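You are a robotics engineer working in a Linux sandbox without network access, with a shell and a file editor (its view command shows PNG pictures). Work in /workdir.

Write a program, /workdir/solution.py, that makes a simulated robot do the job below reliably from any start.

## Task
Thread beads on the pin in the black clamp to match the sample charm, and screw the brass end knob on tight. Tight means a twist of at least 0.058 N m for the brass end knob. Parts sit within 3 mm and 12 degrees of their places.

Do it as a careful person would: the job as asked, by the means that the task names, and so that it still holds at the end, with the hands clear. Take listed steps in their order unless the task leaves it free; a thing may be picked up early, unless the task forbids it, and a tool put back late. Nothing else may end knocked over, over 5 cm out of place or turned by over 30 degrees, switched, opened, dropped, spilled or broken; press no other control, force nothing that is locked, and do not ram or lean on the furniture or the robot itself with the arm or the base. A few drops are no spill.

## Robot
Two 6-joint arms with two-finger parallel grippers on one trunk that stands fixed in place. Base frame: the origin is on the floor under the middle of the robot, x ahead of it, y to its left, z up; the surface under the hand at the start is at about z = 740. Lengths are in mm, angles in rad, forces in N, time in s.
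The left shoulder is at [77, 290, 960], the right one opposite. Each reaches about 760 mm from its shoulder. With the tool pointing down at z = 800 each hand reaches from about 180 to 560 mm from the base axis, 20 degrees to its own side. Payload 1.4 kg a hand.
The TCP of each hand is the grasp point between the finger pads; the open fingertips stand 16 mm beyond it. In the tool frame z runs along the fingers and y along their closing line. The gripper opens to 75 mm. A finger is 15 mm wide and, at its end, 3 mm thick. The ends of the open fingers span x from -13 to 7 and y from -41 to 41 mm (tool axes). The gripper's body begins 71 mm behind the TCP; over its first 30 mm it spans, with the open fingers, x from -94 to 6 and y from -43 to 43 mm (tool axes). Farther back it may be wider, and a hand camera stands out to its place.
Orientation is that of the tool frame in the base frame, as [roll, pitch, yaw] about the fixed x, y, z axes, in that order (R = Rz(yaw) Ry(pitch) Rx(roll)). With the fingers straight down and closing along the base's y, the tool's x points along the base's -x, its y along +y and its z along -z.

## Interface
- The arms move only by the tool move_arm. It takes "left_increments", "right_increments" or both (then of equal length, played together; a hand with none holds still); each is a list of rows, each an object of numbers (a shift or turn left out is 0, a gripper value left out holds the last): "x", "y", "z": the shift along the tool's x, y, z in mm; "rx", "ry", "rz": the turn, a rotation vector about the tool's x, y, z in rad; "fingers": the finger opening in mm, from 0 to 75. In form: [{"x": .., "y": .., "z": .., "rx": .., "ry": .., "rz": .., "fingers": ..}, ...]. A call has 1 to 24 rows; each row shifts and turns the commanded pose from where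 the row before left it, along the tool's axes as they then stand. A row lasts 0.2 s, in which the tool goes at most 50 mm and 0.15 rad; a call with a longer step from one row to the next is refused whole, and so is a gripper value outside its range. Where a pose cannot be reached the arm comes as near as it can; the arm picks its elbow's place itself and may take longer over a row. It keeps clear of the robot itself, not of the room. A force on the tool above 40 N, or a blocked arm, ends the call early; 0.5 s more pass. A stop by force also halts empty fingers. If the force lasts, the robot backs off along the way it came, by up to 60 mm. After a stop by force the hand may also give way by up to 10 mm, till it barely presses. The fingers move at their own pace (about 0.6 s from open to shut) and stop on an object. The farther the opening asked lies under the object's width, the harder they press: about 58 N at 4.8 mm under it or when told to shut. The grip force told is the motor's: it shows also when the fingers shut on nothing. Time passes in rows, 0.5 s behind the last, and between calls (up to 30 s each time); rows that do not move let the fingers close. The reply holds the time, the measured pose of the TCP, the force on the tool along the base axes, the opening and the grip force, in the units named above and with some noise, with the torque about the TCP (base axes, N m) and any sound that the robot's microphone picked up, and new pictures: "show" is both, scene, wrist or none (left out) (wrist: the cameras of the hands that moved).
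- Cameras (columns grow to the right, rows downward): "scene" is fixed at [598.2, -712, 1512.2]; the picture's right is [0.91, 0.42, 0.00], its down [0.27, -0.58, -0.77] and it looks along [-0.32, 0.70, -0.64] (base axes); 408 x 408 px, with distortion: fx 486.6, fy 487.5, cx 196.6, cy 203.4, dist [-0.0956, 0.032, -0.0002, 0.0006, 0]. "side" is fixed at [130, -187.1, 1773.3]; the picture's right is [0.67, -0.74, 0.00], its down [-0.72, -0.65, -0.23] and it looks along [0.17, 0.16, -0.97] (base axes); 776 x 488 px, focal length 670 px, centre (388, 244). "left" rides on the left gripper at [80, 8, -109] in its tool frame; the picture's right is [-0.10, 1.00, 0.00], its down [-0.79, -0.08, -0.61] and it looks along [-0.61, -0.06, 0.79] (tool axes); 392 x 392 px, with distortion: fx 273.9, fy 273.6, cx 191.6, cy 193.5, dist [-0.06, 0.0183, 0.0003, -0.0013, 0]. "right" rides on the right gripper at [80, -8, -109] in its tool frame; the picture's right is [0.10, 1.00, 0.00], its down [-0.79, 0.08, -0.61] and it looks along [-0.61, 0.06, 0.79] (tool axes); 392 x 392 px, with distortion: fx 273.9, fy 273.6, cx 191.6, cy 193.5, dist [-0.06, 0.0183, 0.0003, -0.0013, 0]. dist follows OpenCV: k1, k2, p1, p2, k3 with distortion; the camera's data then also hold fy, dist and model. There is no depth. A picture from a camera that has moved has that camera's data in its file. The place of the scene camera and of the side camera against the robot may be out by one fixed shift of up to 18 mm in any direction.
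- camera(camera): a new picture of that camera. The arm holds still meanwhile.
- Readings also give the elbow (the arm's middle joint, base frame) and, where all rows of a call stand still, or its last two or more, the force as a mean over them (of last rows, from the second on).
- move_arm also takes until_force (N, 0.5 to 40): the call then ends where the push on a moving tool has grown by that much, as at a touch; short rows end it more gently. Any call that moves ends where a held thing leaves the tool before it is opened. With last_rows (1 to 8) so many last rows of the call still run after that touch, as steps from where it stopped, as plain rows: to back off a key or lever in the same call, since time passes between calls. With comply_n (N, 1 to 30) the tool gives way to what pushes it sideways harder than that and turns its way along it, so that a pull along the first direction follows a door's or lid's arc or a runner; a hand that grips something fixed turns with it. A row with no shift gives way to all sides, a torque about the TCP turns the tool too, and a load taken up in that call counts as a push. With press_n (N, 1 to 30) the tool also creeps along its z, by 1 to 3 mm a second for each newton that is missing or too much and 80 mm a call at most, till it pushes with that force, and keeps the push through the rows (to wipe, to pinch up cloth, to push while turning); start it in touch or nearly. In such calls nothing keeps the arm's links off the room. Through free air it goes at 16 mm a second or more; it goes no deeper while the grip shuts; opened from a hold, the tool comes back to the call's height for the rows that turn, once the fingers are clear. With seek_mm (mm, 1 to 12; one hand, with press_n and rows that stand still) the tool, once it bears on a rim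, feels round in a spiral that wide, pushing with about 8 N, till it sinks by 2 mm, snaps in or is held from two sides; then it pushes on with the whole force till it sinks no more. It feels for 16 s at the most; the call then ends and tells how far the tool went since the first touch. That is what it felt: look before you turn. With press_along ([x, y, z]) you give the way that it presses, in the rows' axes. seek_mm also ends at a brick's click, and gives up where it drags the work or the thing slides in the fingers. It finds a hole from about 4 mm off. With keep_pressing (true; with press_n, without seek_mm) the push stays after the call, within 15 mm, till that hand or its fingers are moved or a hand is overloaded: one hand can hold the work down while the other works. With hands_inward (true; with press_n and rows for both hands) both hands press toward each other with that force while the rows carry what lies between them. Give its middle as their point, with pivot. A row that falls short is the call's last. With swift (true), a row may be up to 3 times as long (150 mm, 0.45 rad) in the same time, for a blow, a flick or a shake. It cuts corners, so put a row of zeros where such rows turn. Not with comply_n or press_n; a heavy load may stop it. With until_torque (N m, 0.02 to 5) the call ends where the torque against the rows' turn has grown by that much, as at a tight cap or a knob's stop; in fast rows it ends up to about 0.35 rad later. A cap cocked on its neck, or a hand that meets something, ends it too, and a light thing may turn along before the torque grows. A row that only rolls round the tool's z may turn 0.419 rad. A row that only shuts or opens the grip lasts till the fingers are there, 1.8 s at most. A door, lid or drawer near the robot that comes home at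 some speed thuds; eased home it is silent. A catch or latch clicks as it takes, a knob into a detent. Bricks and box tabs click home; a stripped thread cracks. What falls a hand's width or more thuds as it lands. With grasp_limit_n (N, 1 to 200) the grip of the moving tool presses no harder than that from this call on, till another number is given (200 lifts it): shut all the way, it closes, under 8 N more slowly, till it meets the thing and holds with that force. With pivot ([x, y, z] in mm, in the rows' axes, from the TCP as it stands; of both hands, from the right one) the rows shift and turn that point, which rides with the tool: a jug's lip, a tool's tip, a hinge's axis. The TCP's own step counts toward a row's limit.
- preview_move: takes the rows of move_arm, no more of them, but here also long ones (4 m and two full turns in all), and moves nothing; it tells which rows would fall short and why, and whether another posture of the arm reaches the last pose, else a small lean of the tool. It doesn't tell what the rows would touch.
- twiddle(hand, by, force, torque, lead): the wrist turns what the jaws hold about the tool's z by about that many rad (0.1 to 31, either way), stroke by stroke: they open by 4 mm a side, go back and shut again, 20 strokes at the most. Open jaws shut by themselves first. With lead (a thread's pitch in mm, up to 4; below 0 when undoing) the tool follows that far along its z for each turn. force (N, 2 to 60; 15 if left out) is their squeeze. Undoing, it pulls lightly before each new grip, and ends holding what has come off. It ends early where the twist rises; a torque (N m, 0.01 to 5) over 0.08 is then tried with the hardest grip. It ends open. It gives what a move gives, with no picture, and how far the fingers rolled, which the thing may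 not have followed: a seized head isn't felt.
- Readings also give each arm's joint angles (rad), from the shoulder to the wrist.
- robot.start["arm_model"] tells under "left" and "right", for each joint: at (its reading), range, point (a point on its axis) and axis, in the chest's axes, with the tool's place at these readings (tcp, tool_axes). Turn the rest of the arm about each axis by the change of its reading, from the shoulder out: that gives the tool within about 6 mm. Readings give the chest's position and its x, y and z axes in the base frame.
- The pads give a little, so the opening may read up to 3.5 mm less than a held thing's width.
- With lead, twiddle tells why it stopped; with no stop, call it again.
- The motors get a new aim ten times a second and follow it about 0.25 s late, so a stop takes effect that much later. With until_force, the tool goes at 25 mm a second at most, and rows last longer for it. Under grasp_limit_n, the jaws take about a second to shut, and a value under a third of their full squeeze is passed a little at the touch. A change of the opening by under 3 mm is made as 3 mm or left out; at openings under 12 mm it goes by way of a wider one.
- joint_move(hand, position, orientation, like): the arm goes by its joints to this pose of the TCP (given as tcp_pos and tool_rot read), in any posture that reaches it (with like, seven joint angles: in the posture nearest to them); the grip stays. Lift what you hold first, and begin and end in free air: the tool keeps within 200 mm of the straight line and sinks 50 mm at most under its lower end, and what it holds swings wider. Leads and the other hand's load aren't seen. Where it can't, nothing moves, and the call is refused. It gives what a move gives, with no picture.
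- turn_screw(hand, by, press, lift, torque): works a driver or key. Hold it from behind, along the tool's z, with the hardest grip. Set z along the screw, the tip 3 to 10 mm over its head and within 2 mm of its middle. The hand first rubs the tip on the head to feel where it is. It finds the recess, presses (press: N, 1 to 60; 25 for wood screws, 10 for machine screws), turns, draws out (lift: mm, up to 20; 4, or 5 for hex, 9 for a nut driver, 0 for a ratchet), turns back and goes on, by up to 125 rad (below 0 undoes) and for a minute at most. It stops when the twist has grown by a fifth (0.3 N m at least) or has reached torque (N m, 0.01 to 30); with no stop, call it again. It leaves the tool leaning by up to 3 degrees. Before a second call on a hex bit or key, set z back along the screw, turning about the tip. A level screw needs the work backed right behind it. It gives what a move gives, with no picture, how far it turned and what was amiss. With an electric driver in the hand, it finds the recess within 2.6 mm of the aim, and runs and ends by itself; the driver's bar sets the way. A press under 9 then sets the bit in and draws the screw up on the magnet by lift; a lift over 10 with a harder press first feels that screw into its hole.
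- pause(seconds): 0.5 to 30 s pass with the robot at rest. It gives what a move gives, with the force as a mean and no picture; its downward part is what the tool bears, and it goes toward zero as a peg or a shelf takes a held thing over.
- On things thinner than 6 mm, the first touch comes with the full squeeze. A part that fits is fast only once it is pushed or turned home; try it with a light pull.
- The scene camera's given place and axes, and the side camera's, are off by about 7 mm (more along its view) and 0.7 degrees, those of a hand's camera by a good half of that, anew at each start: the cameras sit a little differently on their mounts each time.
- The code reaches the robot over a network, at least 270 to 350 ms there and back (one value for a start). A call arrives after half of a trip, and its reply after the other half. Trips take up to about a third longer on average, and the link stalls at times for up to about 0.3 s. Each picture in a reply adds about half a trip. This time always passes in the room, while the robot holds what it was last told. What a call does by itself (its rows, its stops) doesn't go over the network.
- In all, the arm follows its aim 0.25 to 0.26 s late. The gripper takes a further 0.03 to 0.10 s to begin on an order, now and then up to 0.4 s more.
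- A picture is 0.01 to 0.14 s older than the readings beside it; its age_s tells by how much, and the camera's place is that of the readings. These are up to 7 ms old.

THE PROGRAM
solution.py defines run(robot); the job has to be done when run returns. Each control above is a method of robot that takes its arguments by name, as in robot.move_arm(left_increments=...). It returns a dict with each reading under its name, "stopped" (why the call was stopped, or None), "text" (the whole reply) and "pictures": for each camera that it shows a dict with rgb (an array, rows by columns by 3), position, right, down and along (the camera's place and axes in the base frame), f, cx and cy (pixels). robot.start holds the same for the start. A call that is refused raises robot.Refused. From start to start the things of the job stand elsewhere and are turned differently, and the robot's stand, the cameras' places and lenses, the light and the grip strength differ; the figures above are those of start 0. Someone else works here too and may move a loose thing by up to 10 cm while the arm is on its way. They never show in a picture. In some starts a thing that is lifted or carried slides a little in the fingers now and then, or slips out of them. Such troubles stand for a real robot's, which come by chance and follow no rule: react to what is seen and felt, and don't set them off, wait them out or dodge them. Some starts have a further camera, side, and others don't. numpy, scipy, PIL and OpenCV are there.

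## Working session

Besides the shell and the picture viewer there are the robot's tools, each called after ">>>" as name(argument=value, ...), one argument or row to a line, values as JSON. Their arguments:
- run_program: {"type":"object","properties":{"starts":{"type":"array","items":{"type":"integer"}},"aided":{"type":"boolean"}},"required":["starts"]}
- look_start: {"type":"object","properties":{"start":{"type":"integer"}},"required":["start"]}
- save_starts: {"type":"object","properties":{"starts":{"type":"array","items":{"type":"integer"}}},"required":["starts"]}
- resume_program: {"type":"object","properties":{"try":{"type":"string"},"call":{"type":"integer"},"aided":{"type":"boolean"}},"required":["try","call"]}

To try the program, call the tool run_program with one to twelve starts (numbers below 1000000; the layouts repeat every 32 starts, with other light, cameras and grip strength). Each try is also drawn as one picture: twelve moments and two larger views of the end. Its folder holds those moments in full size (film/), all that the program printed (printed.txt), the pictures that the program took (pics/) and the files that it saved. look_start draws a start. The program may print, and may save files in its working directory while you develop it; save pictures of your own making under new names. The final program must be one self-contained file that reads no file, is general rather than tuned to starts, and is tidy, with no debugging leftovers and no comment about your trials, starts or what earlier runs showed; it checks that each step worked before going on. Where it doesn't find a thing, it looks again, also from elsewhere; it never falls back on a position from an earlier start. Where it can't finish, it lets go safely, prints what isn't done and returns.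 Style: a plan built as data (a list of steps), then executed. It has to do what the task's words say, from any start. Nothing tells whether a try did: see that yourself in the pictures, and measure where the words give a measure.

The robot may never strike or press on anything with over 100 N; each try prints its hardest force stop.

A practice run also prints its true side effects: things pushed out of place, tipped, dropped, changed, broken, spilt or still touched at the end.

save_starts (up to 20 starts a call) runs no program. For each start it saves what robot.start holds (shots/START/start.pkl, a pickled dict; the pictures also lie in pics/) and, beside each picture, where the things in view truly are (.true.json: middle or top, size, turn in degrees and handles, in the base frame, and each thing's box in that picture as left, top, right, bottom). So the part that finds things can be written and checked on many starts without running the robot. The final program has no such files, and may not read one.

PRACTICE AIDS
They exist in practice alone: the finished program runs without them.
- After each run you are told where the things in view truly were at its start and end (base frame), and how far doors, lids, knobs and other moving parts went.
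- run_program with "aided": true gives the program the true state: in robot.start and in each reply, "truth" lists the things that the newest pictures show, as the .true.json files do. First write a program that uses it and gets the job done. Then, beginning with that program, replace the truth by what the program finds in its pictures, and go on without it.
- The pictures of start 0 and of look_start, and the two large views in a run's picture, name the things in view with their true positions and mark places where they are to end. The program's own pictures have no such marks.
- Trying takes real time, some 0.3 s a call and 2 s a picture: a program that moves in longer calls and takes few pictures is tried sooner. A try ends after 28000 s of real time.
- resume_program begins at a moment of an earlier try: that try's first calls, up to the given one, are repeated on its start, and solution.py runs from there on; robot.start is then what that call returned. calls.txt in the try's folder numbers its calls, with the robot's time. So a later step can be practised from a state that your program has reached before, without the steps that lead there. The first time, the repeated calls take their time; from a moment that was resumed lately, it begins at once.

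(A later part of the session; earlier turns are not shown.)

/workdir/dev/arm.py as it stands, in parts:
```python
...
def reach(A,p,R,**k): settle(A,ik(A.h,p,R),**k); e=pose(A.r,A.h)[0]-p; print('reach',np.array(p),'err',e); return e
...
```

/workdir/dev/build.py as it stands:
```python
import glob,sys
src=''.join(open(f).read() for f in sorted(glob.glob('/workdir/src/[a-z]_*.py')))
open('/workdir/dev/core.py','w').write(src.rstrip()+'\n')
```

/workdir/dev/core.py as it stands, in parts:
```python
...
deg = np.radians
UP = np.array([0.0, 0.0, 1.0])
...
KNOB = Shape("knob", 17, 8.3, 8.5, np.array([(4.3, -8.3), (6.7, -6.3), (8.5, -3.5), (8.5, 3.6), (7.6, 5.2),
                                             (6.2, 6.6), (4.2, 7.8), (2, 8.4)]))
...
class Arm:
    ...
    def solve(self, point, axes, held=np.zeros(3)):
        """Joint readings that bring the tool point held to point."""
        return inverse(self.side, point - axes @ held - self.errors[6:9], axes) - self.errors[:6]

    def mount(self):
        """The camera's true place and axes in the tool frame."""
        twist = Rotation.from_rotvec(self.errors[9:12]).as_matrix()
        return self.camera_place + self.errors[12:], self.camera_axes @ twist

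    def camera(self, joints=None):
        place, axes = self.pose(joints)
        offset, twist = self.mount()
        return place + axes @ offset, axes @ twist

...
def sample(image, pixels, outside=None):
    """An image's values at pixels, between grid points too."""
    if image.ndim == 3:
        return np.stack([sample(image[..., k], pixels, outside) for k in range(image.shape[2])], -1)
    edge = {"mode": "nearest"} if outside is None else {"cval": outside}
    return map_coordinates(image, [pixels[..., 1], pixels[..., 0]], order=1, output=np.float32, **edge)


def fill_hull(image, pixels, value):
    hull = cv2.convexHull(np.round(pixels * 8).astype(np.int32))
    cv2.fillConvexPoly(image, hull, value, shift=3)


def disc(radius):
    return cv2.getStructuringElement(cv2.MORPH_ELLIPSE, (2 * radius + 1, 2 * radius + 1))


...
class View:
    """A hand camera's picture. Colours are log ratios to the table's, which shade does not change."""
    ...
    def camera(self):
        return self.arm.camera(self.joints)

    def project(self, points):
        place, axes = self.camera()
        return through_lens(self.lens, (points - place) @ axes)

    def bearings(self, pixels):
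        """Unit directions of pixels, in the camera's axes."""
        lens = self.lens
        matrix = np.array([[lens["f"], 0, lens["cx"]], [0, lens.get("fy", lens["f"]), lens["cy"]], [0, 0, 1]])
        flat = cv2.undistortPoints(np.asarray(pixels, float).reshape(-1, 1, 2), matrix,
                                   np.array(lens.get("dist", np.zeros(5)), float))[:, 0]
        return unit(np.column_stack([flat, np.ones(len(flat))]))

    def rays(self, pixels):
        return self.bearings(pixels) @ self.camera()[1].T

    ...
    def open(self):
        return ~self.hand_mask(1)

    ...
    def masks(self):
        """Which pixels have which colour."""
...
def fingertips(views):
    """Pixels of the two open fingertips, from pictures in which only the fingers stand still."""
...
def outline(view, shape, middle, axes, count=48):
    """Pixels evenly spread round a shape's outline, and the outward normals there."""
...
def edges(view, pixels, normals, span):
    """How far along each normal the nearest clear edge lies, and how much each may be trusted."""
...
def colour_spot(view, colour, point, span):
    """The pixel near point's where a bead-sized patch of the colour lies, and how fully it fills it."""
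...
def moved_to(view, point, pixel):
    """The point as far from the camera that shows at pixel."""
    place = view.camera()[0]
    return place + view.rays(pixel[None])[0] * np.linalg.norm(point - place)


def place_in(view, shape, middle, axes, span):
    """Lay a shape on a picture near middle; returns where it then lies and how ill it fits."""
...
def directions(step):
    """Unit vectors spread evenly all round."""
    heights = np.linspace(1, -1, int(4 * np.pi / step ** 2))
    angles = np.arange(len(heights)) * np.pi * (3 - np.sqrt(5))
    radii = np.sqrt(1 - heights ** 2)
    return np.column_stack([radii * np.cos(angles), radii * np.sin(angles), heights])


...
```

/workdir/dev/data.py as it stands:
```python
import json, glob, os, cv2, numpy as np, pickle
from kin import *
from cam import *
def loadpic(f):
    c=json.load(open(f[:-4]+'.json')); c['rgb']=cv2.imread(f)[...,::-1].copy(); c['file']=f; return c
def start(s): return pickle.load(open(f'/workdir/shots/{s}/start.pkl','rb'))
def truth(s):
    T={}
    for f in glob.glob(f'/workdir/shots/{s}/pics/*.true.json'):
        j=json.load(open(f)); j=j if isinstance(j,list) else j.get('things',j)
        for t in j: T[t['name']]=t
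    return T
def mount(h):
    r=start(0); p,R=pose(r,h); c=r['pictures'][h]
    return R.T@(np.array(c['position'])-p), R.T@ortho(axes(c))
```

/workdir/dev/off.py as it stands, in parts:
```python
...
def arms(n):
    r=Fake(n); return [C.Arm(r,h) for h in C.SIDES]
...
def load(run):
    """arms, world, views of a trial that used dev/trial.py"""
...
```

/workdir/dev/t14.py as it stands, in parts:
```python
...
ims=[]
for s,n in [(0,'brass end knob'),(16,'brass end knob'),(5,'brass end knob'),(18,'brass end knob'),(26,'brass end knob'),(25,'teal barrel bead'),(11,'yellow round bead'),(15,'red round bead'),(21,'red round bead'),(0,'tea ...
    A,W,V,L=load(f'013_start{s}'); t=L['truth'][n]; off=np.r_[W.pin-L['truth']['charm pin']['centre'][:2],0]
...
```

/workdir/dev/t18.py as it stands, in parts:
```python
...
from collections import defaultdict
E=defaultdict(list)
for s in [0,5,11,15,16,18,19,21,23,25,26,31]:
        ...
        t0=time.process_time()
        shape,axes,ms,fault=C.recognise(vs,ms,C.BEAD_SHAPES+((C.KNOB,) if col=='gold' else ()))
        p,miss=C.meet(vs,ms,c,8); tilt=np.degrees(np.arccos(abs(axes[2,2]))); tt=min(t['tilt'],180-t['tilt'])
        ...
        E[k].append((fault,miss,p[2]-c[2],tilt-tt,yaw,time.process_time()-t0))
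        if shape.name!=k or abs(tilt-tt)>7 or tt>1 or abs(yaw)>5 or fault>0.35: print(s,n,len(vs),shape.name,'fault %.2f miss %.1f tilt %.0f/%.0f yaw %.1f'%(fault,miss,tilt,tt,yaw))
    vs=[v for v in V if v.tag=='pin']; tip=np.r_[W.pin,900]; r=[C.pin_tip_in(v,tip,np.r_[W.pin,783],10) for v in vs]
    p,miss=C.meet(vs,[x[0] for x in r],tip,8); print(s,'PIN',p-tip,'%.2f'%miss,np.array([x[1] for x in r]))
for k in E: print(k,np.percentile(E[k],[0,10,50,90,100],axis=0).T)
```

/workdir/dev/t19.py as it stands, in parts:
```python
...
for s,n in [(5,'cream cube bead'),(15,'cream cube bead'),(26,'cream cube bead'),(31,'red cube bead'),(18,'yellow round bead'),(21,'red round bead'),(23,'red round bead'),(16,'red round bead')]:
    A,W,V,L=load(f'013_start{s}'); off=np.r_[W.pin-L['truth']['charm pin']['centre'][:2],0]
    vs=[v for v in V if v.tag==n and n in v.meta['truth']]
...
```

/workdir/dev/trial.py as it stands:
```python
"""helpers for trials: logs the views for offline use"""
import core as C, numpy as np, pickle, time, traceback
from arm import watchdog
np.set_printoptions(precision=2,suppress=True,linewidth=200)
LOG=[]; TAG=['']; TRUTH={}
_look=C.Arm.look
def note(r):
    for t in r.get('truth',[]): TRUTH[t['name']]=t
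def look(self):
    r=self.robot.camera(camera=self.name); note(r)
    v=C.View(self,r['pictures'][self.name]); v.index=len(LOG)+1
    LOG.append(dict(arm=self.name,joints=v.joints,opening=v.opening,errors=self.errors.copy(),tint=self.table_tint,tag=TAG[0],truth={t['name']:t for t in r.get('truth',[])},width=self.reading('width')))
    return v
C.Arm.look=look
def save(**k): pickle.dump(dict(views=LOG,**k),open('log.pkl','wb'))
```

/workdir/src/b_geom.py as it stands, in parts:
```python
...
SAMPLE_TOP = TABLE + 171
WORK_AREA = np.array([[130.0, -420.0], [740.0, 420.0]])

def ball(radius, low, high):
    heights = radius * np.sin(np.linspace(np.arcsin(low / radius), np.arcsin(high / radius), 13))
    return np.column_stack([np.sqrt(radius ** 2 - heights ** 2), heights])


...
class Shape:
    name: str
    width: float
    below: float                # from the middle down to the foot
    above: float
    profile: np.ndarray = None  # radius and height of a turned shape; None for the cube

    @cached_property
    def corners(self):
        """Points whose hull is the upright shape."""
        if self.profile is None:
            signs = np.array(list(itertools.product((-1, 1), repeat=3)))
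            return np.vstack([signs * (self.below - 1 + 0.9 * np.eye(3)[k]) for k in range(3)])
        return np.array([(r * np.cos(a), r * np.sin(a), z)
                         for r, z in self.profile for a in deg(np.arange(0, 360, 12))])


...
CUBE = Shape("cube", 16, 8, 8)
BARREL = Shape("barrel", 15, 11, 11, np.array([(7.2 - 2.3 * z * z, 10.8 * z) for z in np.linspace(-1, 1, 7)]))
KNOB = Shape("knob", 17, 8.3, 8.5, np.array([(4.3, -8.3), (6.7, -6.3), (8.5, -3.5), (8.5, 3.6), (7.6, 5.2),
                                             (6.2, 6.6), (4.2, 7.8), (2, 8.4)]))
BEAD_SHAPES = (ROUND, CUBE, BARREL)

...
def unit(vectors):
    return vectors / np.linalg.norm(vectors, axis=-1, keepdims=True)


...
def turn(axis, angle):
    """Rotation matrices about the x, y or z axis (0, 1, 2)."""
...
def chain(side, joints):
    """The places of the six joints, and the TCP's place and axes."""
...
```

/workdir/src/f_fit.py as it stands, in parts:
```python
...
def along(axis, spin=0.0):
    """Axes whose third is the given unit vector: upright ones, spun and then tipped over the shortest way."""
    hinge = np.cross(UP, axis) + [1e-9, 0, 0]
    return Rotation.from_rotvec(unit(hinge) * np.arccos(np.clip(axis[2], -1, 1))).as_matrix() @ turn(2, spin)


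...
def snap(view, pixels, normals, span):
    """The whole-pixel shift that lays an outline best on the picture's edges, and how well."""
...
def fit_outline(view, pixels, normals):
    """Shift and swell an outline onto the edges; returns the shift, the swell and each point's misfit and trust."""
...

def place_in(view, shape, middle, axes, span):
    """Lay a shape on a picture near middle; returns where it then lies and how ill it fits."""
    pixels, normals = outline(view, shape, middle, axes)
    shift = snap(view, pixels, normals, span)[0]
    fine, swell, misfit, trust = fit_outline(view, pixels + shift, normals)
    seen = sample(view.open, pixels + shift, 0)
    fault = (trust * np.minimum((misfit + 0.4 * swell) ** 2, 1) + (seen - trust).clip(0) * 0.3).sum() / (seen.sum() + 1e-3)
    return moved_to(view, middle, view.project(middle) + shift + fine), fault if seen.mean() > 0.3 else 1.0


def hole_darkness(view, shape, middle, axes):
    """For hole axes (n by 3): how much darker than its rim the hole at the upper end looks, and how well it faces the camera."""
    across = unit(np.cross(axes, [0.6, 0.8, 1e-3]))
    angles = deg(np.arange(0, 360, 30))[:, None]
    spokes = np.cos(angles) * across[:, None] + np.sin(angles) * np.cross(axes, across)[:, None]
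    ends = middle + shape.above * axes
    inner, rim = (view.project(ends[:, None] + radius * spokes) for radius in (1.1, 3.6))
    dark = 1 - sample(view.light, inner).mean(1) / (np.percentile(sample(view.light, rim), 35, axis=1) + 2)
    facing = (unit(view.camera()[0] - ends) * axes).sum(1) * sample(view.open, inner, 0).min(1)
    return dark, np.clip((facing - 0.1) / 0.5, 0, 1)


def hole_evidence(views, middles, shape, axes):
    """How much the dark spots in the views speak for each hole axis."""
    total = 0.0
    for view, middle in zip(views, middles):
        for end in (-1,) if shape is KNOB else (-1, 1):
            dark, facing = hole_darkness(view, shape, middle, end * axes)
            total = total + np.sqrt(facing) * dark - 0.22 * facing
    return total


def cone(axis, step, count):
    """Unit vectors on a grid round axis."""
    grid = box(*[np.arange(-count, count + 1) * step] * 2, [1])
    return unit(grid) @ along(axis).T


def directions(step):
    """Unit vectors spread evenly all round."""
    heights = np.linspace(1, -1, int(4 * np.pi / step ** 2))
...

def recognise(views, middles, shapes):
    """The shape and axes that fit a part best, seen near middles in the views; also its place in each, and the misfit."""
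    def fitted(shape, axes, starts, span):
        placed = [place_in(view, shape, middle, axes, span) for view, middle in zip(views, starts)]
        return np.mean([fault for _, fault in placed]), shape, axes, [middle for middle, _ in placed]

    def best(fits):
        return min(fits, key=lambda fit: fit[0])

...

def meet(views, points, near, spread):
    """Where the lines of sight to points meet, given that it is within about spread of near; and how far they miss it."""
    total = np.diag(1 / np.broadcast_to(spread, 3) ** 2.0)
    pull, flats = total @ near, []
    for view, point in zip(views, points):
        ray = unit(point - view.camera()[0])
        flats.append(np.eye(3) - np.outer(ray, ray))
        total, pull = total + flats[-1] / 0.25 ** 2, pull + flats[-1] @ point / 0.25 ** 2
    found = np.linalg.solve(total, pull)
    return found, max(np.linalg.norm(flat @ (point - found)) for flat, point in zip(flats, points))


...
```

View /workdir/dev/m.png

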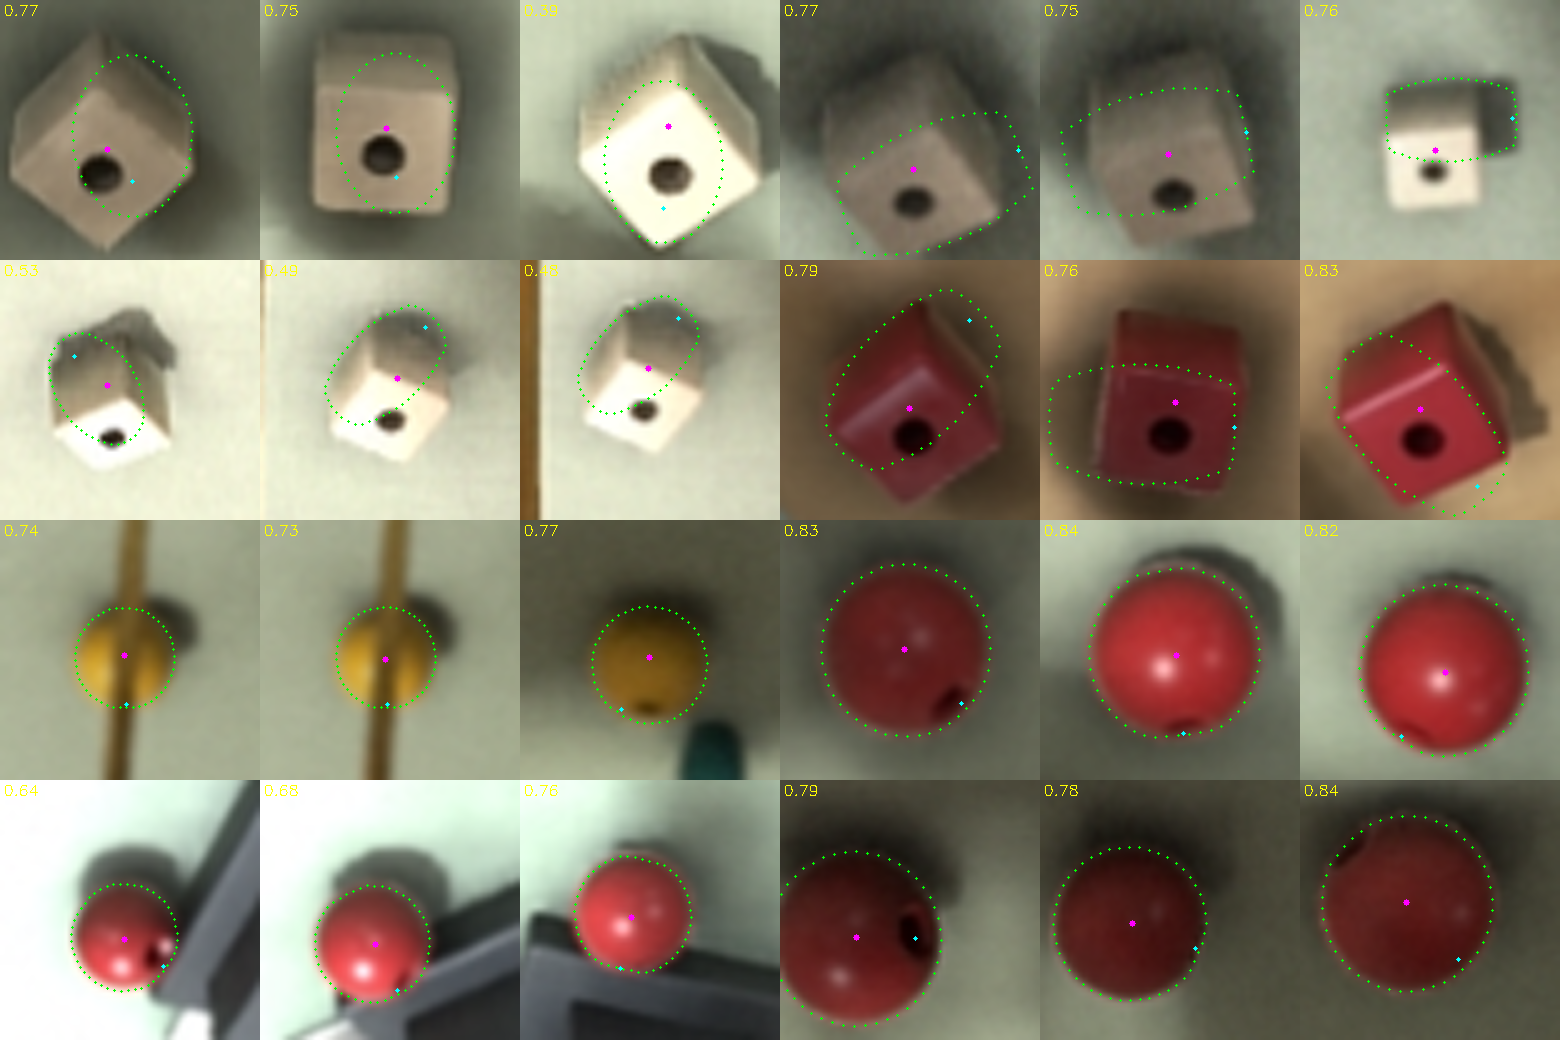

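```bash
cd /workdir; cat > dev/t20.py <<'EOF'
# knob axis from support function; learn the support function
from off import *
D=[]
for s in [0,5,11,15,16,18,19,21,23,25,26,31]:
    A,W,V,L=load(f'013_start{s}'); off=np.r_[W.pin-L['truth']['charm pin']['centre'][:2],0]; n='brass end knob'
    vs=[v for v in V if v.tag==n and n in v.meta['truth']]; t=vs[-1].meta['truth'][n]; c=t['centre']+off
    ms=[C.moved_to(v,c,C.colour_spot(v,'gold',c,14)[0]) for v in vs]; BALL=C.Shape('b',17,8,8,C.ball(8.75,-8.75,8.75)); obs=[]
    for v,m in zip(vs,ms):
        m=C.place_in(v,BALL,m,np.eye(3),5)[0]; P,N=C.outline(v,BALL,m,np.eye(3)); o,tr=C.edges(v,P,N,1.5)
        r0=v.rays(P); r1=v.rays(P+N); nn=C.unit(r1-r0); mm=np.linalg.norm(m-v.camera()[0])*np.linalg.norm(r1-r0,axis=1)
        obs.append((nn,o*mm,tr,N))
    D.append((s,t['tilt'],obs))
pickle.dump(D,open('/tmp/knob.pkl','wb'))
EOF
cat > dev/t21.py <<'EOF'
from off import *
D=pickle.load(open('/tmp/knob.pkl','rb')); dirs=C.directions(C.deg(4)); G=np.radians(np.arange(-90,91,10))
h=(np.c_[np.cos(G),np.sin(G)]@C.KNOB.profile.T).max(1)-8.75
def costs(obs,h,dirs,keep=False):
    tot=0; out=[]
    for nn,o,tr,N in obs:
        el=np.arcsin(np.clip(dirs@nn.T,-1,1)); r=o-np.interp(el,G,h); X=np.c_[N,np.ones(len(N))]; w=np.tile(tr,(len(dirs),1))
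        for it in range(3):
            H=np.einsum('dk,ki,kj->dij',w,X,X)+np.diag([.01,.01,3]); b=np.linalg.solve(H,((w*r)@X)[...,None])[...,0]; e=r-b@X.T; w=tr/(1+(e/0.2)**2)
        tot=tot+(tr*np.log1p((e/0.2)**2)).sum(1); out.append((el[0],e[0],w[0]))
    return (tot,out) if keep else tot
for it in range(5):
    E=[]
    for s,tilt,obs in D:
        d=dirs[np.abs(np.degrees(np.arccos(dirs[:,2]))-tilt)<4] if tilt else C.UP[None]
        a=d[costs(obs,h,d).argmin()]; E+=costs(obs,h,a[None],True)[1]
    el,e,w=map(np.concatenate,zip(*E)); K=np.maximum(0,1-np.abs(el[:,None]-G)/np.radians(10)); h=h+(K.T@(w*e))/(K.T@w+3)
print(h+8.75,K.T@w)
for s,tilt,obs in D:
    c=costs(obs,h,dirs); t=np.degrees(np.arccos(dirs[:,2])); i=c.argmin(); far=dirs@dirs[i]<0.8
    print(s,tilt,'best %.0f az %.0f cost %.1f'%(t[i],np.degrees(np.arctan2(dirs[i,1],dirs[i,0])),c[i]),'upright +%.1f'%(c[0]-c[i]),'next +%.1f at %.0f (%.0f away)'%(c[far].min()-c[i],t[far][c[far].argmin()],np.degrees(np.arccos(dirs[far][c[far].argmin()]@dirs[i]))))
EOF
cd dev; timeout 550 python t20.py; python t21.py
```

```text
[8.38 8.87 9.11 9.26 9.09 9.15 9.09 9.   8.82 8.61 8.84 9.02 9.1  9.12 8.99 8.95 8.78 8.66 8.44] [  0.88   5.44   9.96  10.02  23.13  62.7   98.75 129.85 108.85 123.2  117.73 125.86 139.6   78.    35.82  10.44   8.37   4.97   0.47]
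0 0 best 91 az -152 cost 65.1 upright +3.4 next +0.6 at 175 (88 away)
5 97 best 114 az -61 cost 37.0 upright +44.3 next +1.0 at 69 (176 away)
11 0 best 178 az -20 cost 40.9 upright +1.9 next +1.3 at 2 (179 away)
15 0 best 175 az -73 cost 28.6 upright +2.0 next +0.8 at 8 (176 away)
16 0 best 0 az 0 cost 27.8 upright +0.0 next +0.4 at 180 (180 away)
18 135 best 140 az -127 cost 36.4 upright +45.5 next +4.4 at 42 (177 away)
19 0 best 0 az 0 cost 21.3 upright +0.0 next +0.1 at 175 (175 away)
21 0 best 5 az -32 cost 18.8 upright +1.8 next +0.1 at 175 (180 away)
23 0 best 0 az 0 cost 21.0 upright +0.0 next +1.4 at 180 (180 away)
25 0 best 4 az 53 cost 22.1 upright +0.7 next +1.1 at 177 (178 away)
26 93 best 91 az -160 cost 23.1 upright +28.0 next +3.0 at 91 (177 away)
31 0 best 0 az 0 cost 29.4 upright +0.0 next +0.5 at 180 (180 away)
```

```bash
cd /workdir; python - <<'EOF'
f='/workdir/src/b_geom.py'; s=open(f).read()
a=s.index('KNOB = Shape'); b=s.index('BEAD_SHAPES =')
s=s[:a]+'''KNOB = Shape("knob", 17, 8.3, 8.5, np.array([(3.6, -8.35), (5.5, -7.4), (7, -5.9), (8.2, -4), (8.6, -2.1), (8.6, 2.2),
                                             (8.2, 4), (7, 5.8), (5.2, 7.3), (3, 8.25), (0, 8.45)]))
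'''+s[b:]
s=s.replace('''    @cached_property
    def corners(self):''','''    def reach(self, cosines):
        """How far a turned shape reaches from its middle in directions with these cosines to its axis."""
        known = np.sin(deg(np.arange(-90, 91, 2)))
        return np.interp(cosines, known, (np.column_stack([np.sqrt(1 - known ** 2), known]) @ self.profile.T).max(1))

    @cached_property
    def corners(self):''')
open(f,'w').write(s)
f='/workdir/src/f_fit.py'; s=open(f).read()
a=s.index('def place_in'); b=s.index('def cone')
s=s[:a]+'''def place_in(view, shape, middle, axes, span):
    """Lay a shape on a picture near middle; returns where it then lies and how ill it fits."""
    pixels, normals = outline(view, shape, middle, axes)
    shift = snap(view, pixels, normals, span)[0]
    fine, swell, misfit, trust = fit_outline(view, pixels + shift, normals)
    seen = sample(view.open, pixels + shift, 0)
    fault = (trust * np.minimum((misfit + 0.4 * swell) ** 2, 1) + (seen - trust).clip(0) * 0.3).sum() / (seen.sum() + 1e-3)
    return moved_to(view, middle, view.project(middle) + shift + fine), fault if seen.mean() > 0.3 else 1.0


def colour_fault(view, colour, shape, middle, axes):
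    """How far the colour fails to stop at a shape's outline."""
    pixels, normals = outline(view, shape, middle, axes)
    inside, outside = (sample(view.masks[colour], pixels + step * normals).mean() for step in (-2.5, 3))
    return 1 - inside + outside


def hole_evidence(view, shape, middle, axes):
    """For hole axes (n by 3): how much dark area, in square mm, a picture shows where the hole would be."""
    ring, normals = outline(view, shape, middle, axes if axes.shape == (3, 3) and shape is CUBE else np.eye(3))
    inside = np.zeros(view.light.shape, np.uint8)
    fill_hull(inside, ring - 0.7 * normals, 1)
    light = view.light * inside
    dark = inside * view.open * (1 - light / (cv2.morphologyEx(light, cv2.MORPH_CLOSE, disc(6)) + 1))
    across = unit(np.cross(axes, [0.6, 0.8, 1e-3]))
    angles = np.arange(16)[:, None] * np.pi * (3 - np.sqrt(5))
    spokes = (np.cos(angles) * across[:, None] + np.sin(angles) * np.cross(axes, across)[:, None])
    spokes *= HOLE * np.sqrt((np.arange(16)[:, None] + 0.5) / 16)
    total = 0.0
    for end in (-1,) if shape is KNOB else (-1, 1):
        mouths = middle + end * (shape.below - 0.3) * axes
        pixels = view.project(mouths[:, None] + spokes)
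        facing = (unit(view.camera()[0] - mouths) * end * axes).sum(1).clip(0)
        total = total + np.pi * HOLE ** 2 * facing * ((sample(dark, pixels) - 0.2) * sample(view.open, pixels, 0)).mean(1)
    return total


def outline_evidence(view, shape, middle, axes):
    """For hole axes (n by 3) of a nearly round shape: how well its outline in a picture suits each."""
    radius = shape.reach(np.linspace(-1, 1, 21)).mean()
    pixels, normals = outline(view, Shape("ball", 0, 0, 0, ball(radius, -radius, radius)), middle, np.eye(3))
    offsets, trust = edges(view, pixels, normals, 1.5)
    steps = (view.rays(pixels + normals) - view.rays(pixels)) * np.linalg.norm(middle - view.camera()[0])
    misfit = radius + offsets * np.linalg.norm(steps, axis=1) - shape.reach(axes @ unit(steps).T)
    design, weights = np.column_stack([normals, np.ones(len(normals))]), np.tile(trust, (len(axes), 1))
    for _ in range(3):
        normal = np.einsum("dk,ki,kj->dij", weights, design, design) + np.diag([0.01, 0.01, 3])
        left = misfit - np.linalg.solve(normal, ((weights * misfit) @ design)[..., None])[..., 0] @ design.T
        weights = trust / (1 + (left / 0.2) ** 2)
    return -0.15 * (trust * np.log1p((left / 0.2) ** 2)).sum(1)


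'''+s[b:]
a=s.index('def recognise'); b=s.index('def meet')
s=s[:a]+'''def hole_axis(views, middles, shape):
    """The axis of a round bead or the knob. Upright is taken unless the pictures clearly speak against it."""
    def evidence(axes):
        return sum(hole_evidence(view, shape, middle, axes) + outline_evidence(view, shape, middle, axes)
                   for view, middle in zip(views, middles))

    options = directions(deg(6))
    options = cone(options[evidence(options).argmax()], deg(1.5), 4)
    scores = evidence(np.vstack([options, UP]))
    axis = options[scores[:-1].argmax()]
    if shape is not KNOB and axis[2] < 0:
        axis = -axis
    DEBUG.append((np.degrees(np.arccos(axis[2])), scores.max() - scores[-1]))
    return UP if axis[2] > np.cos(deg(14)) or scores.max() - scores[-1] < 1.5 else axis


DEBUG = []


def recognise(views, middles, colour, shapes):
    """The shape and axes that best fit a part seen near middles in the views; also its place in each, and the misfit."""
    def best(shape, options, starts, span):
        fits = []
        for axes in options:
            places, faults = zip(*(place_in(view, shape, middle, axes, span) for view, middle in zip(views, starts)))
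            stray = np.mean([colour_fault(view, colour, shape, place, axes) for view, place in zip(views, places)])
            fits.append((np.mean(faults) + 0.3 * stray, shape, axes, places))
        return min(fits, key=lambda fit: fit[0])

    def refined(shape):
        lying = [along(turn(2, yaw)[:, 0]) for yaw in deg(np.arange(0, 180, 12))]
        options = {CUBE: turn(2, deg(np.arange(0, 90, 9))), BARREL: [np.eye(3), *lying]}.get(shape, [np.eye(3)])
        fit = best(shape, options, middles, 5)
        for step in deg([4, 2, 1]):
            _, _, axes, places = fit
            if shape is CUBE:
                fit = best(shape, turn(2, np.array([-step, 0, step])) @ axes, places, 0)
            elif shape is BARREL and axes[2, 2] < 0.9:
                fit = best(shape, map(along, cone(axes[:, 2], step, 1)), places, 0)
        return fit

    fault, shape, axes, places = min(map(refined, shapes), key=lambda fit: fit[0])
    if shape is CUBE:
        evidence = sum(hole_evidence(view, shape, place, axes.T) for view, place in zip(views, places))
        axes = np.roll(axes, 2 - (evidence + (0, 0, 1)).argmax(), axis=1)
    elif shape is not BARREL:
        fault, shape, axes, places = best(shape, [along(hole_axis(views, places, shape))], places, 0)
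    return shape, axes, places, fault


'''+s[b:]
s=s.replace("ring, normals = outline(view, shape, middle, axes if axes.shape == (3, 3) and shape is CUBE else np.eye(3))","ring, normals = outline(view, shape, middle, axes.T if shape is CUBE else np.eye(3))")
open(f,'w').write(s)
f='/workdir/src/b_geom.py'; s=open(f).read()
s=s.replace("WORK_AREA =","HOLE = 2.25                 # radius of a bead's hole\nWORK_AREA =")
open(f,'w').write(s)
f='/workdir/dev/t18.py'; s=open(f).read()
s=s.replace("C.recognise(vs,ms,C","C.recognise(vs,ms,col,C").replace("print(s,n,len(vs),shape.name,","print(s,n,len(vs),shape.name,np.array(C.DEBUG[-1:]),").replace("print(s,'PIN'","(s,'PIN'").replace("fault>0.35","fault>0.45")
s=s.replace("        if shape.name!=k","        if k in ('round','knob') and not tt: U.append((k,)+C.DEBUG[-1])\n        if shape.name!=k").replace("E=defaultdict(list)","E=defaultdict(list); U=[]")
s+="print([(k,int(a),round(float(b),1)) for k,a,b in U if a>8])\n"
open(f,'w').write(s)
EOF
python dev/build.py; cd dev; timeout 550 python t18.py
```

```text
5 brass end knob 3 knob [[57.87  6.25]] fault 0.13 miss 0.5 tilt 58/83 yaw 0.0
11 yellow round bead 3 round [[78.9   7.92]] fault 0.10 miss 1.1 tilt 79/74 yaw 0.0
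15 red round bead 3 round [[74.6  11.59]] fault 0.08 miss 0.7 tilt 75/74 yaw 0.0
16 red round bead 3 round [[70.95  8.  ]] fault 0.10 miss 0.7 tilt 71/74 yaw 0.0
18 brass end knob 3 knob [[138.68   6.59]] fault 0.12 miss 0.7 tilt 41/45 yaw 0.0
21 red round bead 3 round [[46.78  7.65]] fault 0.12 miss 0.5 tilt 47/43 yaw 0.0
23 red round bead 3 round [[39.64  7.04]] fault 0.11 miss 1.2 tilt 40/41 yaw 0.0
25 teal barrel bead 3 barrel [[1.5  0.07]] fault 0.13 miss 0.2 tilt 87/84 yaw 0.0
26 brass end knob 3 knob [[89.3   4.66]] fault 0.09 miss 0.8 tilt 89/87 yaw 0.0
31 yellow round bead 3 round [[71.91 15.78]] fault 0.08 miss 0.7 tilt 72/74 yaw 0.0
round [[ 0.05  0.06  0.1   0.21  0.32]
 [ 0.    0.25  0.65  1.42  2.01]
 [-0.41  2.68  5.42  7.8   9.44]
 [-3.05  0.    0.    0.    4.9 ]
 [ 0.    0.    0.    0.    0.  ]
 [ 0.16  0.43  0.47  0.61  0.65]]
cube [[ 0.12  0.13  0.19  0.26  0.39]
 [ 0.09  0.21  0.46  1.11  6.56]
 [ 0.48  2.38  5.34  7.75  8.97]
 [ 0.    0.    0.    0.    0.  ]
 [-2.   -0.5   0.    1.    2.  ]
 [ 0.35  0.45  0.53  0.58  0.59]]
barrel [[ 0.06  0.08  0.11  0.13  0.14]
 [ 0.01  0.19  0.53  0.97  1.5 ]
 [-0.71  2.47  6.03  8.42  9.26]
 [ 0.    0.    0.    0.    3.01]
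 [ 0.    0.    0.    0.    0.  ]
 [ 0.12  0.36  0.38  0.4   0.53]]
knob [[  0.09   0.09   0.12   0.15   0.3 ]
 [  0.15   0.21   0.72   1.18   2.74]
 [  2.47   4.04   4.89   6.92   7.51]
 [-25.13  -3.31   0.     0.     2.3 ]
 [  0.     0.     0.     0.     0.  ]
 [  0.43   0.43   0.46   0.6    0.65]]
[('knob', 8, 0.1), ('knob', 10, 0.7), ('round', 9, 0.4)]
```

```bash
cd /workdir; cat > dev/t22.py <<'EOF'
# collect precise sightings for calibration experiments
from off import *
SH=dict(round=C.ROUND,barrel=C.BARREL,knob=C.KNOB,cube=C.CUBE)
def sightings(s):
    A,W,V,L=load(f'013_start{s}'); off=np.r_[W.pin-L['truth']['charm pin']['centre'][:2],0]; S=[]
    for v in V:
        for n,t in v.meta['truth'].items():
            if not(n.endswith('bead') or 'knob' in n) or t['tilt']>1: continue
            w=n.split(); k='knob' if 'knob' in w else w[1]; col={'brass':'gold','yellow':'gold'}.get(w[0],w[0])
            c=np.array(t['centre']); c[2]=(748 if c[2]>753 else 740)+SH[k].below; u=v.project(c+off)
            b=[b for b in v.blobs if b.colour==col and np.linalg.norm(b.pixel-u)<12]
            if not b: continue
            m,f=C.place_in(v,SH[k],C.moved_to(v,c+off,b[0].pixel),C.turn(2,C.deg(t['yaw'])),2)
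            if f<0.3: S.append(dict(arm=v.arm.name,tag=v.tag,joints=v.joints,c=c,name=n,blob=b[0].bearing,fit=v.bearings(v.project(m)[None])[0],f=v.lens['f'],hb=b[0].height))
    return dict(S=S,errors={a.name:a.errors for a in A},tips={a.name:v.bearings(C.fingertips([v for v in V if v.arm is a])) for a in A for v in [next(v for v in V if v.arm is a)]})
pickle.dump({s:sightings(s) for s in [0,5,11,15,16,18,19,21,23,25,26,31]},open('/tmp/S.pkl','wb'))
EOF
cat > dev/t23.py <<'EOF'
from off import *
from scipy.optimize import least_squares
D=pickle.load(open('/tmp/S.pkl','rb')); ALL=[];TIP=[];DB=[]
for s,d in D.items():
    for a in arms(s):
        S=[x for x in d['S'] if x['arm']==a.name]; J=np.array([x['joints'] for x in S]); c=np.array([x['c'] for x in S]); B=np.array([x['fit'] for x in S])
        DB+=[(x['blob']/x['blob'][2]-x['fit']/x['fit'][2])[:2]*274 for x in S if x['tag']=='survey']
        def res(e,full=False):
            a.errors=e; p,R=a.camera(J); l=np.einsum('nij,ni->nj',R,c-p); r=((l[:,:2]/l[:,2:])-B[:,:2]/B[:,2:])*274
            return r if full else np.r_[r.ravel()/0.5,e/C.ERROR_SPREAD]
        e=least_squares(res,np.zeros(15),loss='soft_l1',x_scale=C.ERROR_SPREAD).x; r=res(e,True); e0=d['errors'][a.name]
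        pl,ax=a.mount(); rays=d['tips'][a.name]@ax.T
        # fingertip marks: scale so that the two are 78 apart
        k=78/np.linalg.norm(rays[1]/ (rays[1]@C.unit(rays.sum(0)*[1,0,1]))-rays[0]/(rays[0]@C.unit(rays.sum(0)*[1,0,1]))); T=pl+k*rays/(rays@C.unit(rays.sum(0)*[1,0,1]))[:,None]; TIP.append(T.mean(0))
        f=lambda e:np.r_[np.degrees(e[:6]),e[6:9],np.degrees(e[9:12]),e[12:]]
        ALL.append((f(e),f(e0)-f(e)))
        print(s,a.name[0],len(S),'%.2f'%np.median(np.abs(r)),f(e).round(1),T.mean(0).round(1))
ALL=np.array(ALL); print('mean',ALL[:,0].mean(0),'\nstd',ALL[:,0].std(0),'\nsurvey-true mean',ALL[:,1].mean(0),'\nstd',ALL[:,1].std(0)); print(np.mean(TIP,0),np.std(TIP,0)); print(np.mean(DB,0),np.std(DB,0))
EOF
cd dev; timeout 550 python t22.py; python t23.py
```

```text
0 l 96 0.56 [-0.3 -0.2  0.8  0.1  0.7  2.3  6.4  1.8 -1.9 -0.6  0.4  0.2  2.7 -1.4 -5.9] [ 6.  -0.3  8.4]
0 r 60 0.47 [-0.4  0.7 -0.4 -2.3  1.9  2.8 -7.1 -2.6  0.1 -0.6 -0.5 -0.6 -0.1 -0.6 -1.7] [ 5.5 -0.1  8.5]
5 l 47 0.48 [ -0.3   1.4  -0.4   4.    1.2   1.3  17.4   0.1  -2.7  -0.2   0.   -0.2   0.6   2.4 -11. ] [5.3 1.  4.6]
5 r 66 0.36 [  0.2   0.5  -0.3  -1.3  -0.5   0.7  -5.5   1.1  -1.3  -0.2  -0.4  -0.2   9.5  -2.3 -12. ] [ 6.5 -0.2  5.7]
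11 l 86 0.66 [-0.1  0.3 -0.2  0.2 -0.1 -5.   1.8 -1.8 -4.  -0.8 -0.3  0.  -0.4 -0.2  1.1] [5.6 0.1 8. ]
11 r 63 0.60 [ 0.5  0.2  0.9 -0.8 -1.  -6.6  3.5 -6.1  1.3 -0.7  0.1  0.2  0.2  0.9 -4.5] [5.7 0.3 9.1]
15 l 97 0.63 [ -0.8   0.4  -0.1  -3.5   2.8  -3.  -12.6  -6.3   3.3  -0.3   0.    0.1   2.4   1.9   0.1] [ 5.9  0.7 10.1]
15 r 32 0.32 [ 1.   0.6  0.1  2.4 -2.  -0.9 15.3 -1.  -2.  -0.2 -0.2 -0.2 -2.4  3.3 -6.5] [ 6.  -0.3  7.3]
16 l 88 0.49 [  0.3   1.   -1.   -2.7  -0.9   0.3 -13.4   1.6   1.6  -0.9   0.2   0.1  -3.6   0.5  -0.5] [ 5.7 -0.   8.8]
16 r 41 0.53 [  0.2   1.    0.    2.5   0.3  -0.4  13.5  -3.5  -0.2  -0.1   0.1   0.    2.3   0.9 -11.1] [4.7 0.8 6.5]
18 l 53 0.32 [ -0.3   0.7  -1.7  -1.8   1.    1.5 -14.2   2.   -5.8  -0.4   0.3   0.2   2.4  -2.3  -6. ] [5.1 0.4 6.5]
18 r 97 0.51 [ 0.1  0.7 -0.5  0.   0.2 -2.   1.2 -4.3  0.7 -0.2 -0.3 -0.2  4.1  2.3 -7.1] [5.9 0.4 9. ]
19 l 133 0.53 [ 0.6  0.3  0.3 -1.2 -2.2  0.2 -1.1  3.8  1.5 -0.6  0.4  0.3  2.  -0.4 -4.6] [ 5.8 -0.4  8.9]
19 r 36 0.29 [ 0.5  0.8 -0.1 -0.2 -0.7 -2.6  4.6 -1.9 -1.8 -0.5 -0.2 -0.1 -3.1  2.2  1.3] [6.1 0.1 7.8]
21 l 61 0.52 [-0.5  0.5 -0.3  0.   2.9 -6.5 -0.2 -9.9 -2.3 -0.6  0.   0.3  3.3 -1.  -7.9] [5.9 0.6 6.2]
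21 r 60 0.65 [ 0.8  0.9  0.2  3.6 -1.6 -0.5 18.3 -1.2 -3.1 -0.6 -0.2 -0.1  0.6  1.5 -9.2] [5.4 0.4 5.4]
23 l 104 0.60 [-0.4  0.7  0.1  2.5  1.4 -0.1 13.5 -0.8 -1.3 -0.6  0.1 -0.   6.1  3.7 -9.9] [5.4 0.1 7.2]
23 r 42 0.38 [-0.   1.4 -0.6 -2.2  1.1 -1.6 -5.3 -5.9  0.4 -0.5 -0.3 -0.1  5.3  0.4 -6. ] [ 5.5 -0.5  6.9]
25 l 89 0.68 [-0.2  0.8  0.1 -0.1  0.2  0.6  3.4  0.8  1.3 -0.6  0.2 -0.1  4.4  3.4 -9.7] [5.7 0.3 7.8]
25 r 48 0.44 [-0.4  0.8 -0.1  0.5  2.8  0.9  6.9 -5.7 -0.8 -0.1  0.  -0.3 -0.5  4.9 -1.6] [5.8 0.1 7.9]
26 l 94 0.54 [ -0.    0.9  -0.6  -3.2   0.2  -1.  -12.7  -0.4   3.5  -0.7  -0.2  -0.1  -3.1   0.9   2.7] [ 5.5  0.2 10.5]
26 r 49 0.46 [-0.5  1.3 -0.1  2.9  1.2  5.6 16.2  1.3 -1.6 -0.3  0.3  0.1 -0.  -3.  -3. ] [5.8 0.3 7.3]
31 l 74 0.65 [ 0.5  0.5  0.   0.4 -2.5 -1.3  4.2  3.8 -1.8 -0.3  0.3  0.2 -2.7  3.1 -4.4] [5.6 0.1 8.2]
31 r 43 0.33 [-0.   0.8  0.2  0.6  0.3  0.7  7.6 -1.2 -3.1 -0.6 -0.2 -0.2 -4.5 -0.4 -0.2] [ 5.4 -0.1  6.5]
mean [ 0.01  0.72 -0.16  0.01  0.27 -0.6   2.57 -1.52 -0.84 -0.46 -0.01 -0.03  1.06  0.86 -4.9 ] 
std [0.45 0.36 0.52 2.08 1.5  2.74 9.92 3.41 2.2  0.22 0.25 0.22 3.37 2.03 4.26] 
survey-true mean [-0.05 -0.35 -0.36  0.09  0.02  0.18 -3.67  1.65  2.47  0.76  0.05  0.06 -4.01 -0.33  4.  ] 
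std [0.31 0.34 0.47 0.3  0.22 0.31 2.09 4.83 2.19 0.24 0.26 0.16 0.6  0.87 1.54]
[5.66 0.16 7.63] [0.35 0.37 1.41]
[0.08 0.13] [0.69 0.92]
```

```bash
cd /workdir; cat > dev/t24.py <<'EOF'
from off import *
import sys
D=pickle.load(open('/tmp/S.pkl','rb')); AX=[2,1,1,1,0,2]
def torques(side,J):
    places,tcp,axes=C.chain(side,J); places=[np.broadcast_to(p,tcp.shape) for p in places]
    masses=[((places[1]+places[2])/2,1.0,1),((places[2]+places[3])/2,0.8,2),(places[4],0.5,3),(tcp+axes@np.array([-35,0,-105.]),1.0,5)]
    R=np.eye(3); T=[]
    for j in range(6):
        R=R@C.turn(AX[j],J[:,j]); T.append(sum(m*(np.cross(p-places[j],-C.UP)*R[...,AX[j]]).sum(-1) for p,m,k in masses if k>=j)/1000)
    return np.array(T).T
def fit(useK,zero_mean=True):
    K=np.zeros(5); st={}
    for s,d in D.items():
        names=sorted({(x['name'],tuple(x['c'])) for x in d['S']}); st[s]=dict(A=arms(s),x=np.zeros(30+2*len(names)),per=[])
        for a in st[s]['A']:
            S=[x for x in d['S'] if x['arm']==a.name]; J=np.array([x['joints'] for x in S]); B=np.array([x['fit'] for x in S])
            st[s]['per'].append((J,np.array([x['c'] for x in S]),B[:,:2]/B[:,2:],np.array([names.index((x['name'],tuple(x['c']))) for x in S]),torques(a.side,J)))
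    def res(t,x,K):
        out=[]
        for i,(a,(J,c,B,idx,T)) in enumerate(zip(t['A'],t['per'])):
            a.errors=x[15*i:15*i+15]; p,R=a.camera(J+T*np.r_[0,K]); l=np.einsum('nij,ni->nj',R,c+np.c_[x[30:].reshape(-1,2)[idx],np.zeros(len(c))]-p); out.append(((l[:,:2]/l[:,2:])-B).ravel()*274)
        return np.concatenate(out)
    for it in range(7):
        H=np.diag([1/0.2**2]*5) if useK else np.eye(5)*1e14; g=-H@K; keep={}; allr=[]
        for s,t in st.items():
            x=t['x']; sc=np.r_[np.tile(C.ERROR_SPREAD,2),[0.35]*(len(x)-30)]; r=res(t,x,K); allr.append(r)
            Jx=np.array([(res(t,x+1e-3*sc[i]*np.eye(len(x))[i],K)-r)/1e-3/sc[i] for i in range(len(x))]).T; Jk=np.array([(res(t,x,K+1e-5*np.eye(5)[i])-r)/1e-5 for i in range(5)]).T
            w=1/0.5**2/(1+(r/max(1,8-2*it))**2); Hx=Jx.T*w@Jx+np.diag(sc**-2.); gx=-Jx.T@(w*r)-x/sc**2; Hxk=Jx.T*w@Jk; Hi=np.linalg.inv(Hx)
            H=H+Jk.T*w@Jk-Hxk.T@Hi@Hxk; g=g-Jk.T@(w*r)-Hxk.T@Hi@gx; keep[s]=(Hi,gx,Hxk)
        dK=np.linalg.solve(H,g); K=K+dK
        for s,t in st.items(): Hi,gx,Hxk=keep[s]; t['x']=t['x']+Hi@(gx-Hxk@dK)
    r=np.concatenate(allr); E=np.array([t['x'][:30] for t in st.values()]).reshape(-1,15); E[:,:6]=np.degrees(E[:,:6]); E[:,9:12]=np.degrees(E[:,9:12])
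    print('K deg/(kg m)',np.degrees(K),'+-',np.degrees(np.sqrt(np.diag(np.linalg.inv(H)))),'median res %.3f'%np.median(np.abs(r)),'\n',E.mean(0),'\n',E.std(0))
    return st,K
fit(False); st,K=fit(True); TIP=[]
for s,t in st.items():
    for i,a in enumerate(t['A']):
        a.errors=t['x'][15*i:15*i+15]; pl,ax=a.mount(); rays=D[s]['tips'][a.name]@ax.T; rays=rays/(rays@C.unit(rays.sum(0)*[1,0,1]))[:,None]; TIP.append((pl+78/np.linalg.norm(rays[1]-rays[0])*rays).mean(0))
print(np.mean(TIP,0),np.std(TIP,0)); print(np.vstack([p[4] for t in st.values() for p in t['per']]).mean(0))
EOF
cd dev; timeout 550 python t24.py
```

```text
K deg/(kg m) [ 0.  0.  0. -0.  0.] +- [0. 0. 0. 0. 0.] median res 0.420 
 [-0.01  0.63 -0.15 -0.06  0.29 -0.56  2.05 -1.58 -0.78 -0.43 -0.03 -0.02  1.24  0.98 -4.77] 
 [0.4  0.36 0.52 2.09 1.48 2.63 9.97 3.73 2.16 0.2  0.27 0.27 3.35 2.09 4.29]
K deg/(kg m) [ 0.63 -0.52  4.37  6.6  -2.4 ] +- [0.03 0.08 0.26 0.91 8.08] median res 0.408 
 [-0.01 -0.47  0.45 -0.09  0.31 -0.56  2.63 -1.53  0.62 -0.31 -0.04 -0.03  0.9   0.98 -0.88] 
 [ 0.41  0.36  0.48  2.1   1.46  2.62 10.05  3.69  1.87  0.21  0.29  0.28  3.45  2.09  4.18]
[ 5.81  0.18 11.86] [0.34 0.43 1.07]
[ 0.    0.83  0.46  0.01  0.   -0.  ]
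```

```bash
cd /workdir; python - <<'EOF'
s=open('dev/t22.py').read()
s=s.replace("joints=v.joints,","joints=v.joints,raw=C.View(v.arm,v.lens).joints,")
open('dev/t22.py','w').write(s)
s=open('dev/t24.py').read()
s=s.replace("K=np.zeros(5)","K=np.zeros(NK)").replace("torques(a.side,J)))","feat(a.side,J,np.array([x['raw'] for x in S]))))").replace("J+T*np.r_[0,K]","J+T@K")
s=s.replace("H=np.diag([1/0.2**2]*5) if useK else np.eye(5)*1e14","H=np.diag(np.where(useK,1/0.2**2,1e14))").replace("np.eye(5)[i])-r)/1e-5 for i in range(5)","np.eye(NK)[i])-r)/1e-5 for i in range(NK)")
s=s.replace("def fit(","""NK=18
def feat(side,J,raw):
    T=torques(side,J); e=np.eye(6)
    return np.concatenate([T[:,:,None]*e,np.tanh(T/0.008)[:,:,None]*e,((J-raw)/C.PLAY)[:,:,None]*e],2)
def fit(""")
s=s.replace("print('K deg/(kg m)',np.degrees(K),'+-',np.degrees(np.sqrt(np.diag(np.linalg.inv(H)))),","print(np.degrees(K).reshape(3,6),'\\n',np.degrees(np.sqrt(np.diag(np.linalg.inv(H)))).reshape(3,6),")
s=s.replace("fit(False); st,K=fit(True)","fit([0,1,1,1,1,0, 0,0,0,1,1,1, 1,1,1,1,1,1]); st,K=fit([0,1,1,1,1,0, 0,0,0,0,0,0, 1,1,1,1,1,1])").replace("; print(np.vstack([p[4] for t in st.values() for p in t['per']]).mean(0))","")
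s+="""
for s,t in list(st.items())[:4]:
    for i,a in enumerate(t['A']):
        J,c,B,idx,T=t['per'][i]; a.errors=t['x'][15*i:15*i+15]; p,R=a.camera(J+T@K); l=np.einsum('nij,ni->nj',R,c+np.c_[t['x'][30:].reshape(-1,2)[idx],np.zeros(len(c))]-p); r=(l[:,:2]/l[:,2:]-B)*274
        u,inv=np.unique(J[:,0],return_inverse=True); m=np.array([r[inv==k].mean(0) for k in range(len(u))]); n=np.bincount(inv)
        print(s,a.name,'per view',m[n>2].std(0),'within',(r-m[inv])[n[inv]>2].std(0))
"""
open('dev/t24.py','w').write(s)
EOF
cd dev; timeout 250 python t22.py; timeout 300 python t24.py
```

```text
[[ 0.    0.71 -0.51  3.03 -0.43 -0.  ]
 [ 0.   -0.    0.    0.05  0.1  -0.2 ]
 [ 0.01  0.01 -0.01  0.02 -0.01 -0.01]] 
 [[0.   0.03 0.08 0.3  2.02 0.  ]
 [0.   0.   0.   0.01 0.02 0.1 ]
 [0.   0.   0.   0.   0.   0.01]] median res 0.386 
 [-0.01 -0.54  0.41 -0.08  0.29 -0.55  2.44 -1.41  0.64 -0.29 -0.03 -0.02  0.93  0.9  -0.81] 
 [ 0.41  0.36  0.52  2.12  1.47  2.62 10.06  3.62  2.05  0.21  0.28  0.28  3.44  2.1   4.19]
[[ 0.    0.7  -0.66  4.14  7.02 -0.  ]
 [ 0.   -0.    0.    0.    0.   -0.  ]
 [ 0.01  0.01 -0.01  0.02 -0.01 -0.  ]] 
 [[0.   0.03 0.08 0.26 0.93 0.  ]
 [0.   0.   0.   0.   0.   0.  ]
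 [0.   0.   0.   0.   0.   0.01]] median res 0.382 
 [-0.01 -0.49  0.44 -0.07  0.29 -0.55  2.45 -1.47  0.51 -0.3  -0.04 -0.02  0.92  0.93 -1.06] 
 [ 0.41  0.36  0.52  2.1   1.47  2.62 10.06  3.72  1.95  0.21  0.28  0.28  3.45  2.11  4.12]
[ 5.85  0.16 11.69] [0.37 0.48 1.1 ]
0 left per view [0.91 0.8 ] within [0.52 0.67]
0 right per view [0.79 0.52] within [0.5  0.49]
5 left per view [0.84 0.55] within [0.33 0.28]
5 right per view [0.86 0.22] within [0.22 0.21]
11 left per view [0.85 0.85] within [0.7  0.97]
11 right per view [0.88 0.45] within [0.57 0.7 ]
15 left per view [0.51 0.53] within [0.38 0.7 ]
15 right per view [0.18 0.49] within [0.3  0.34]
```

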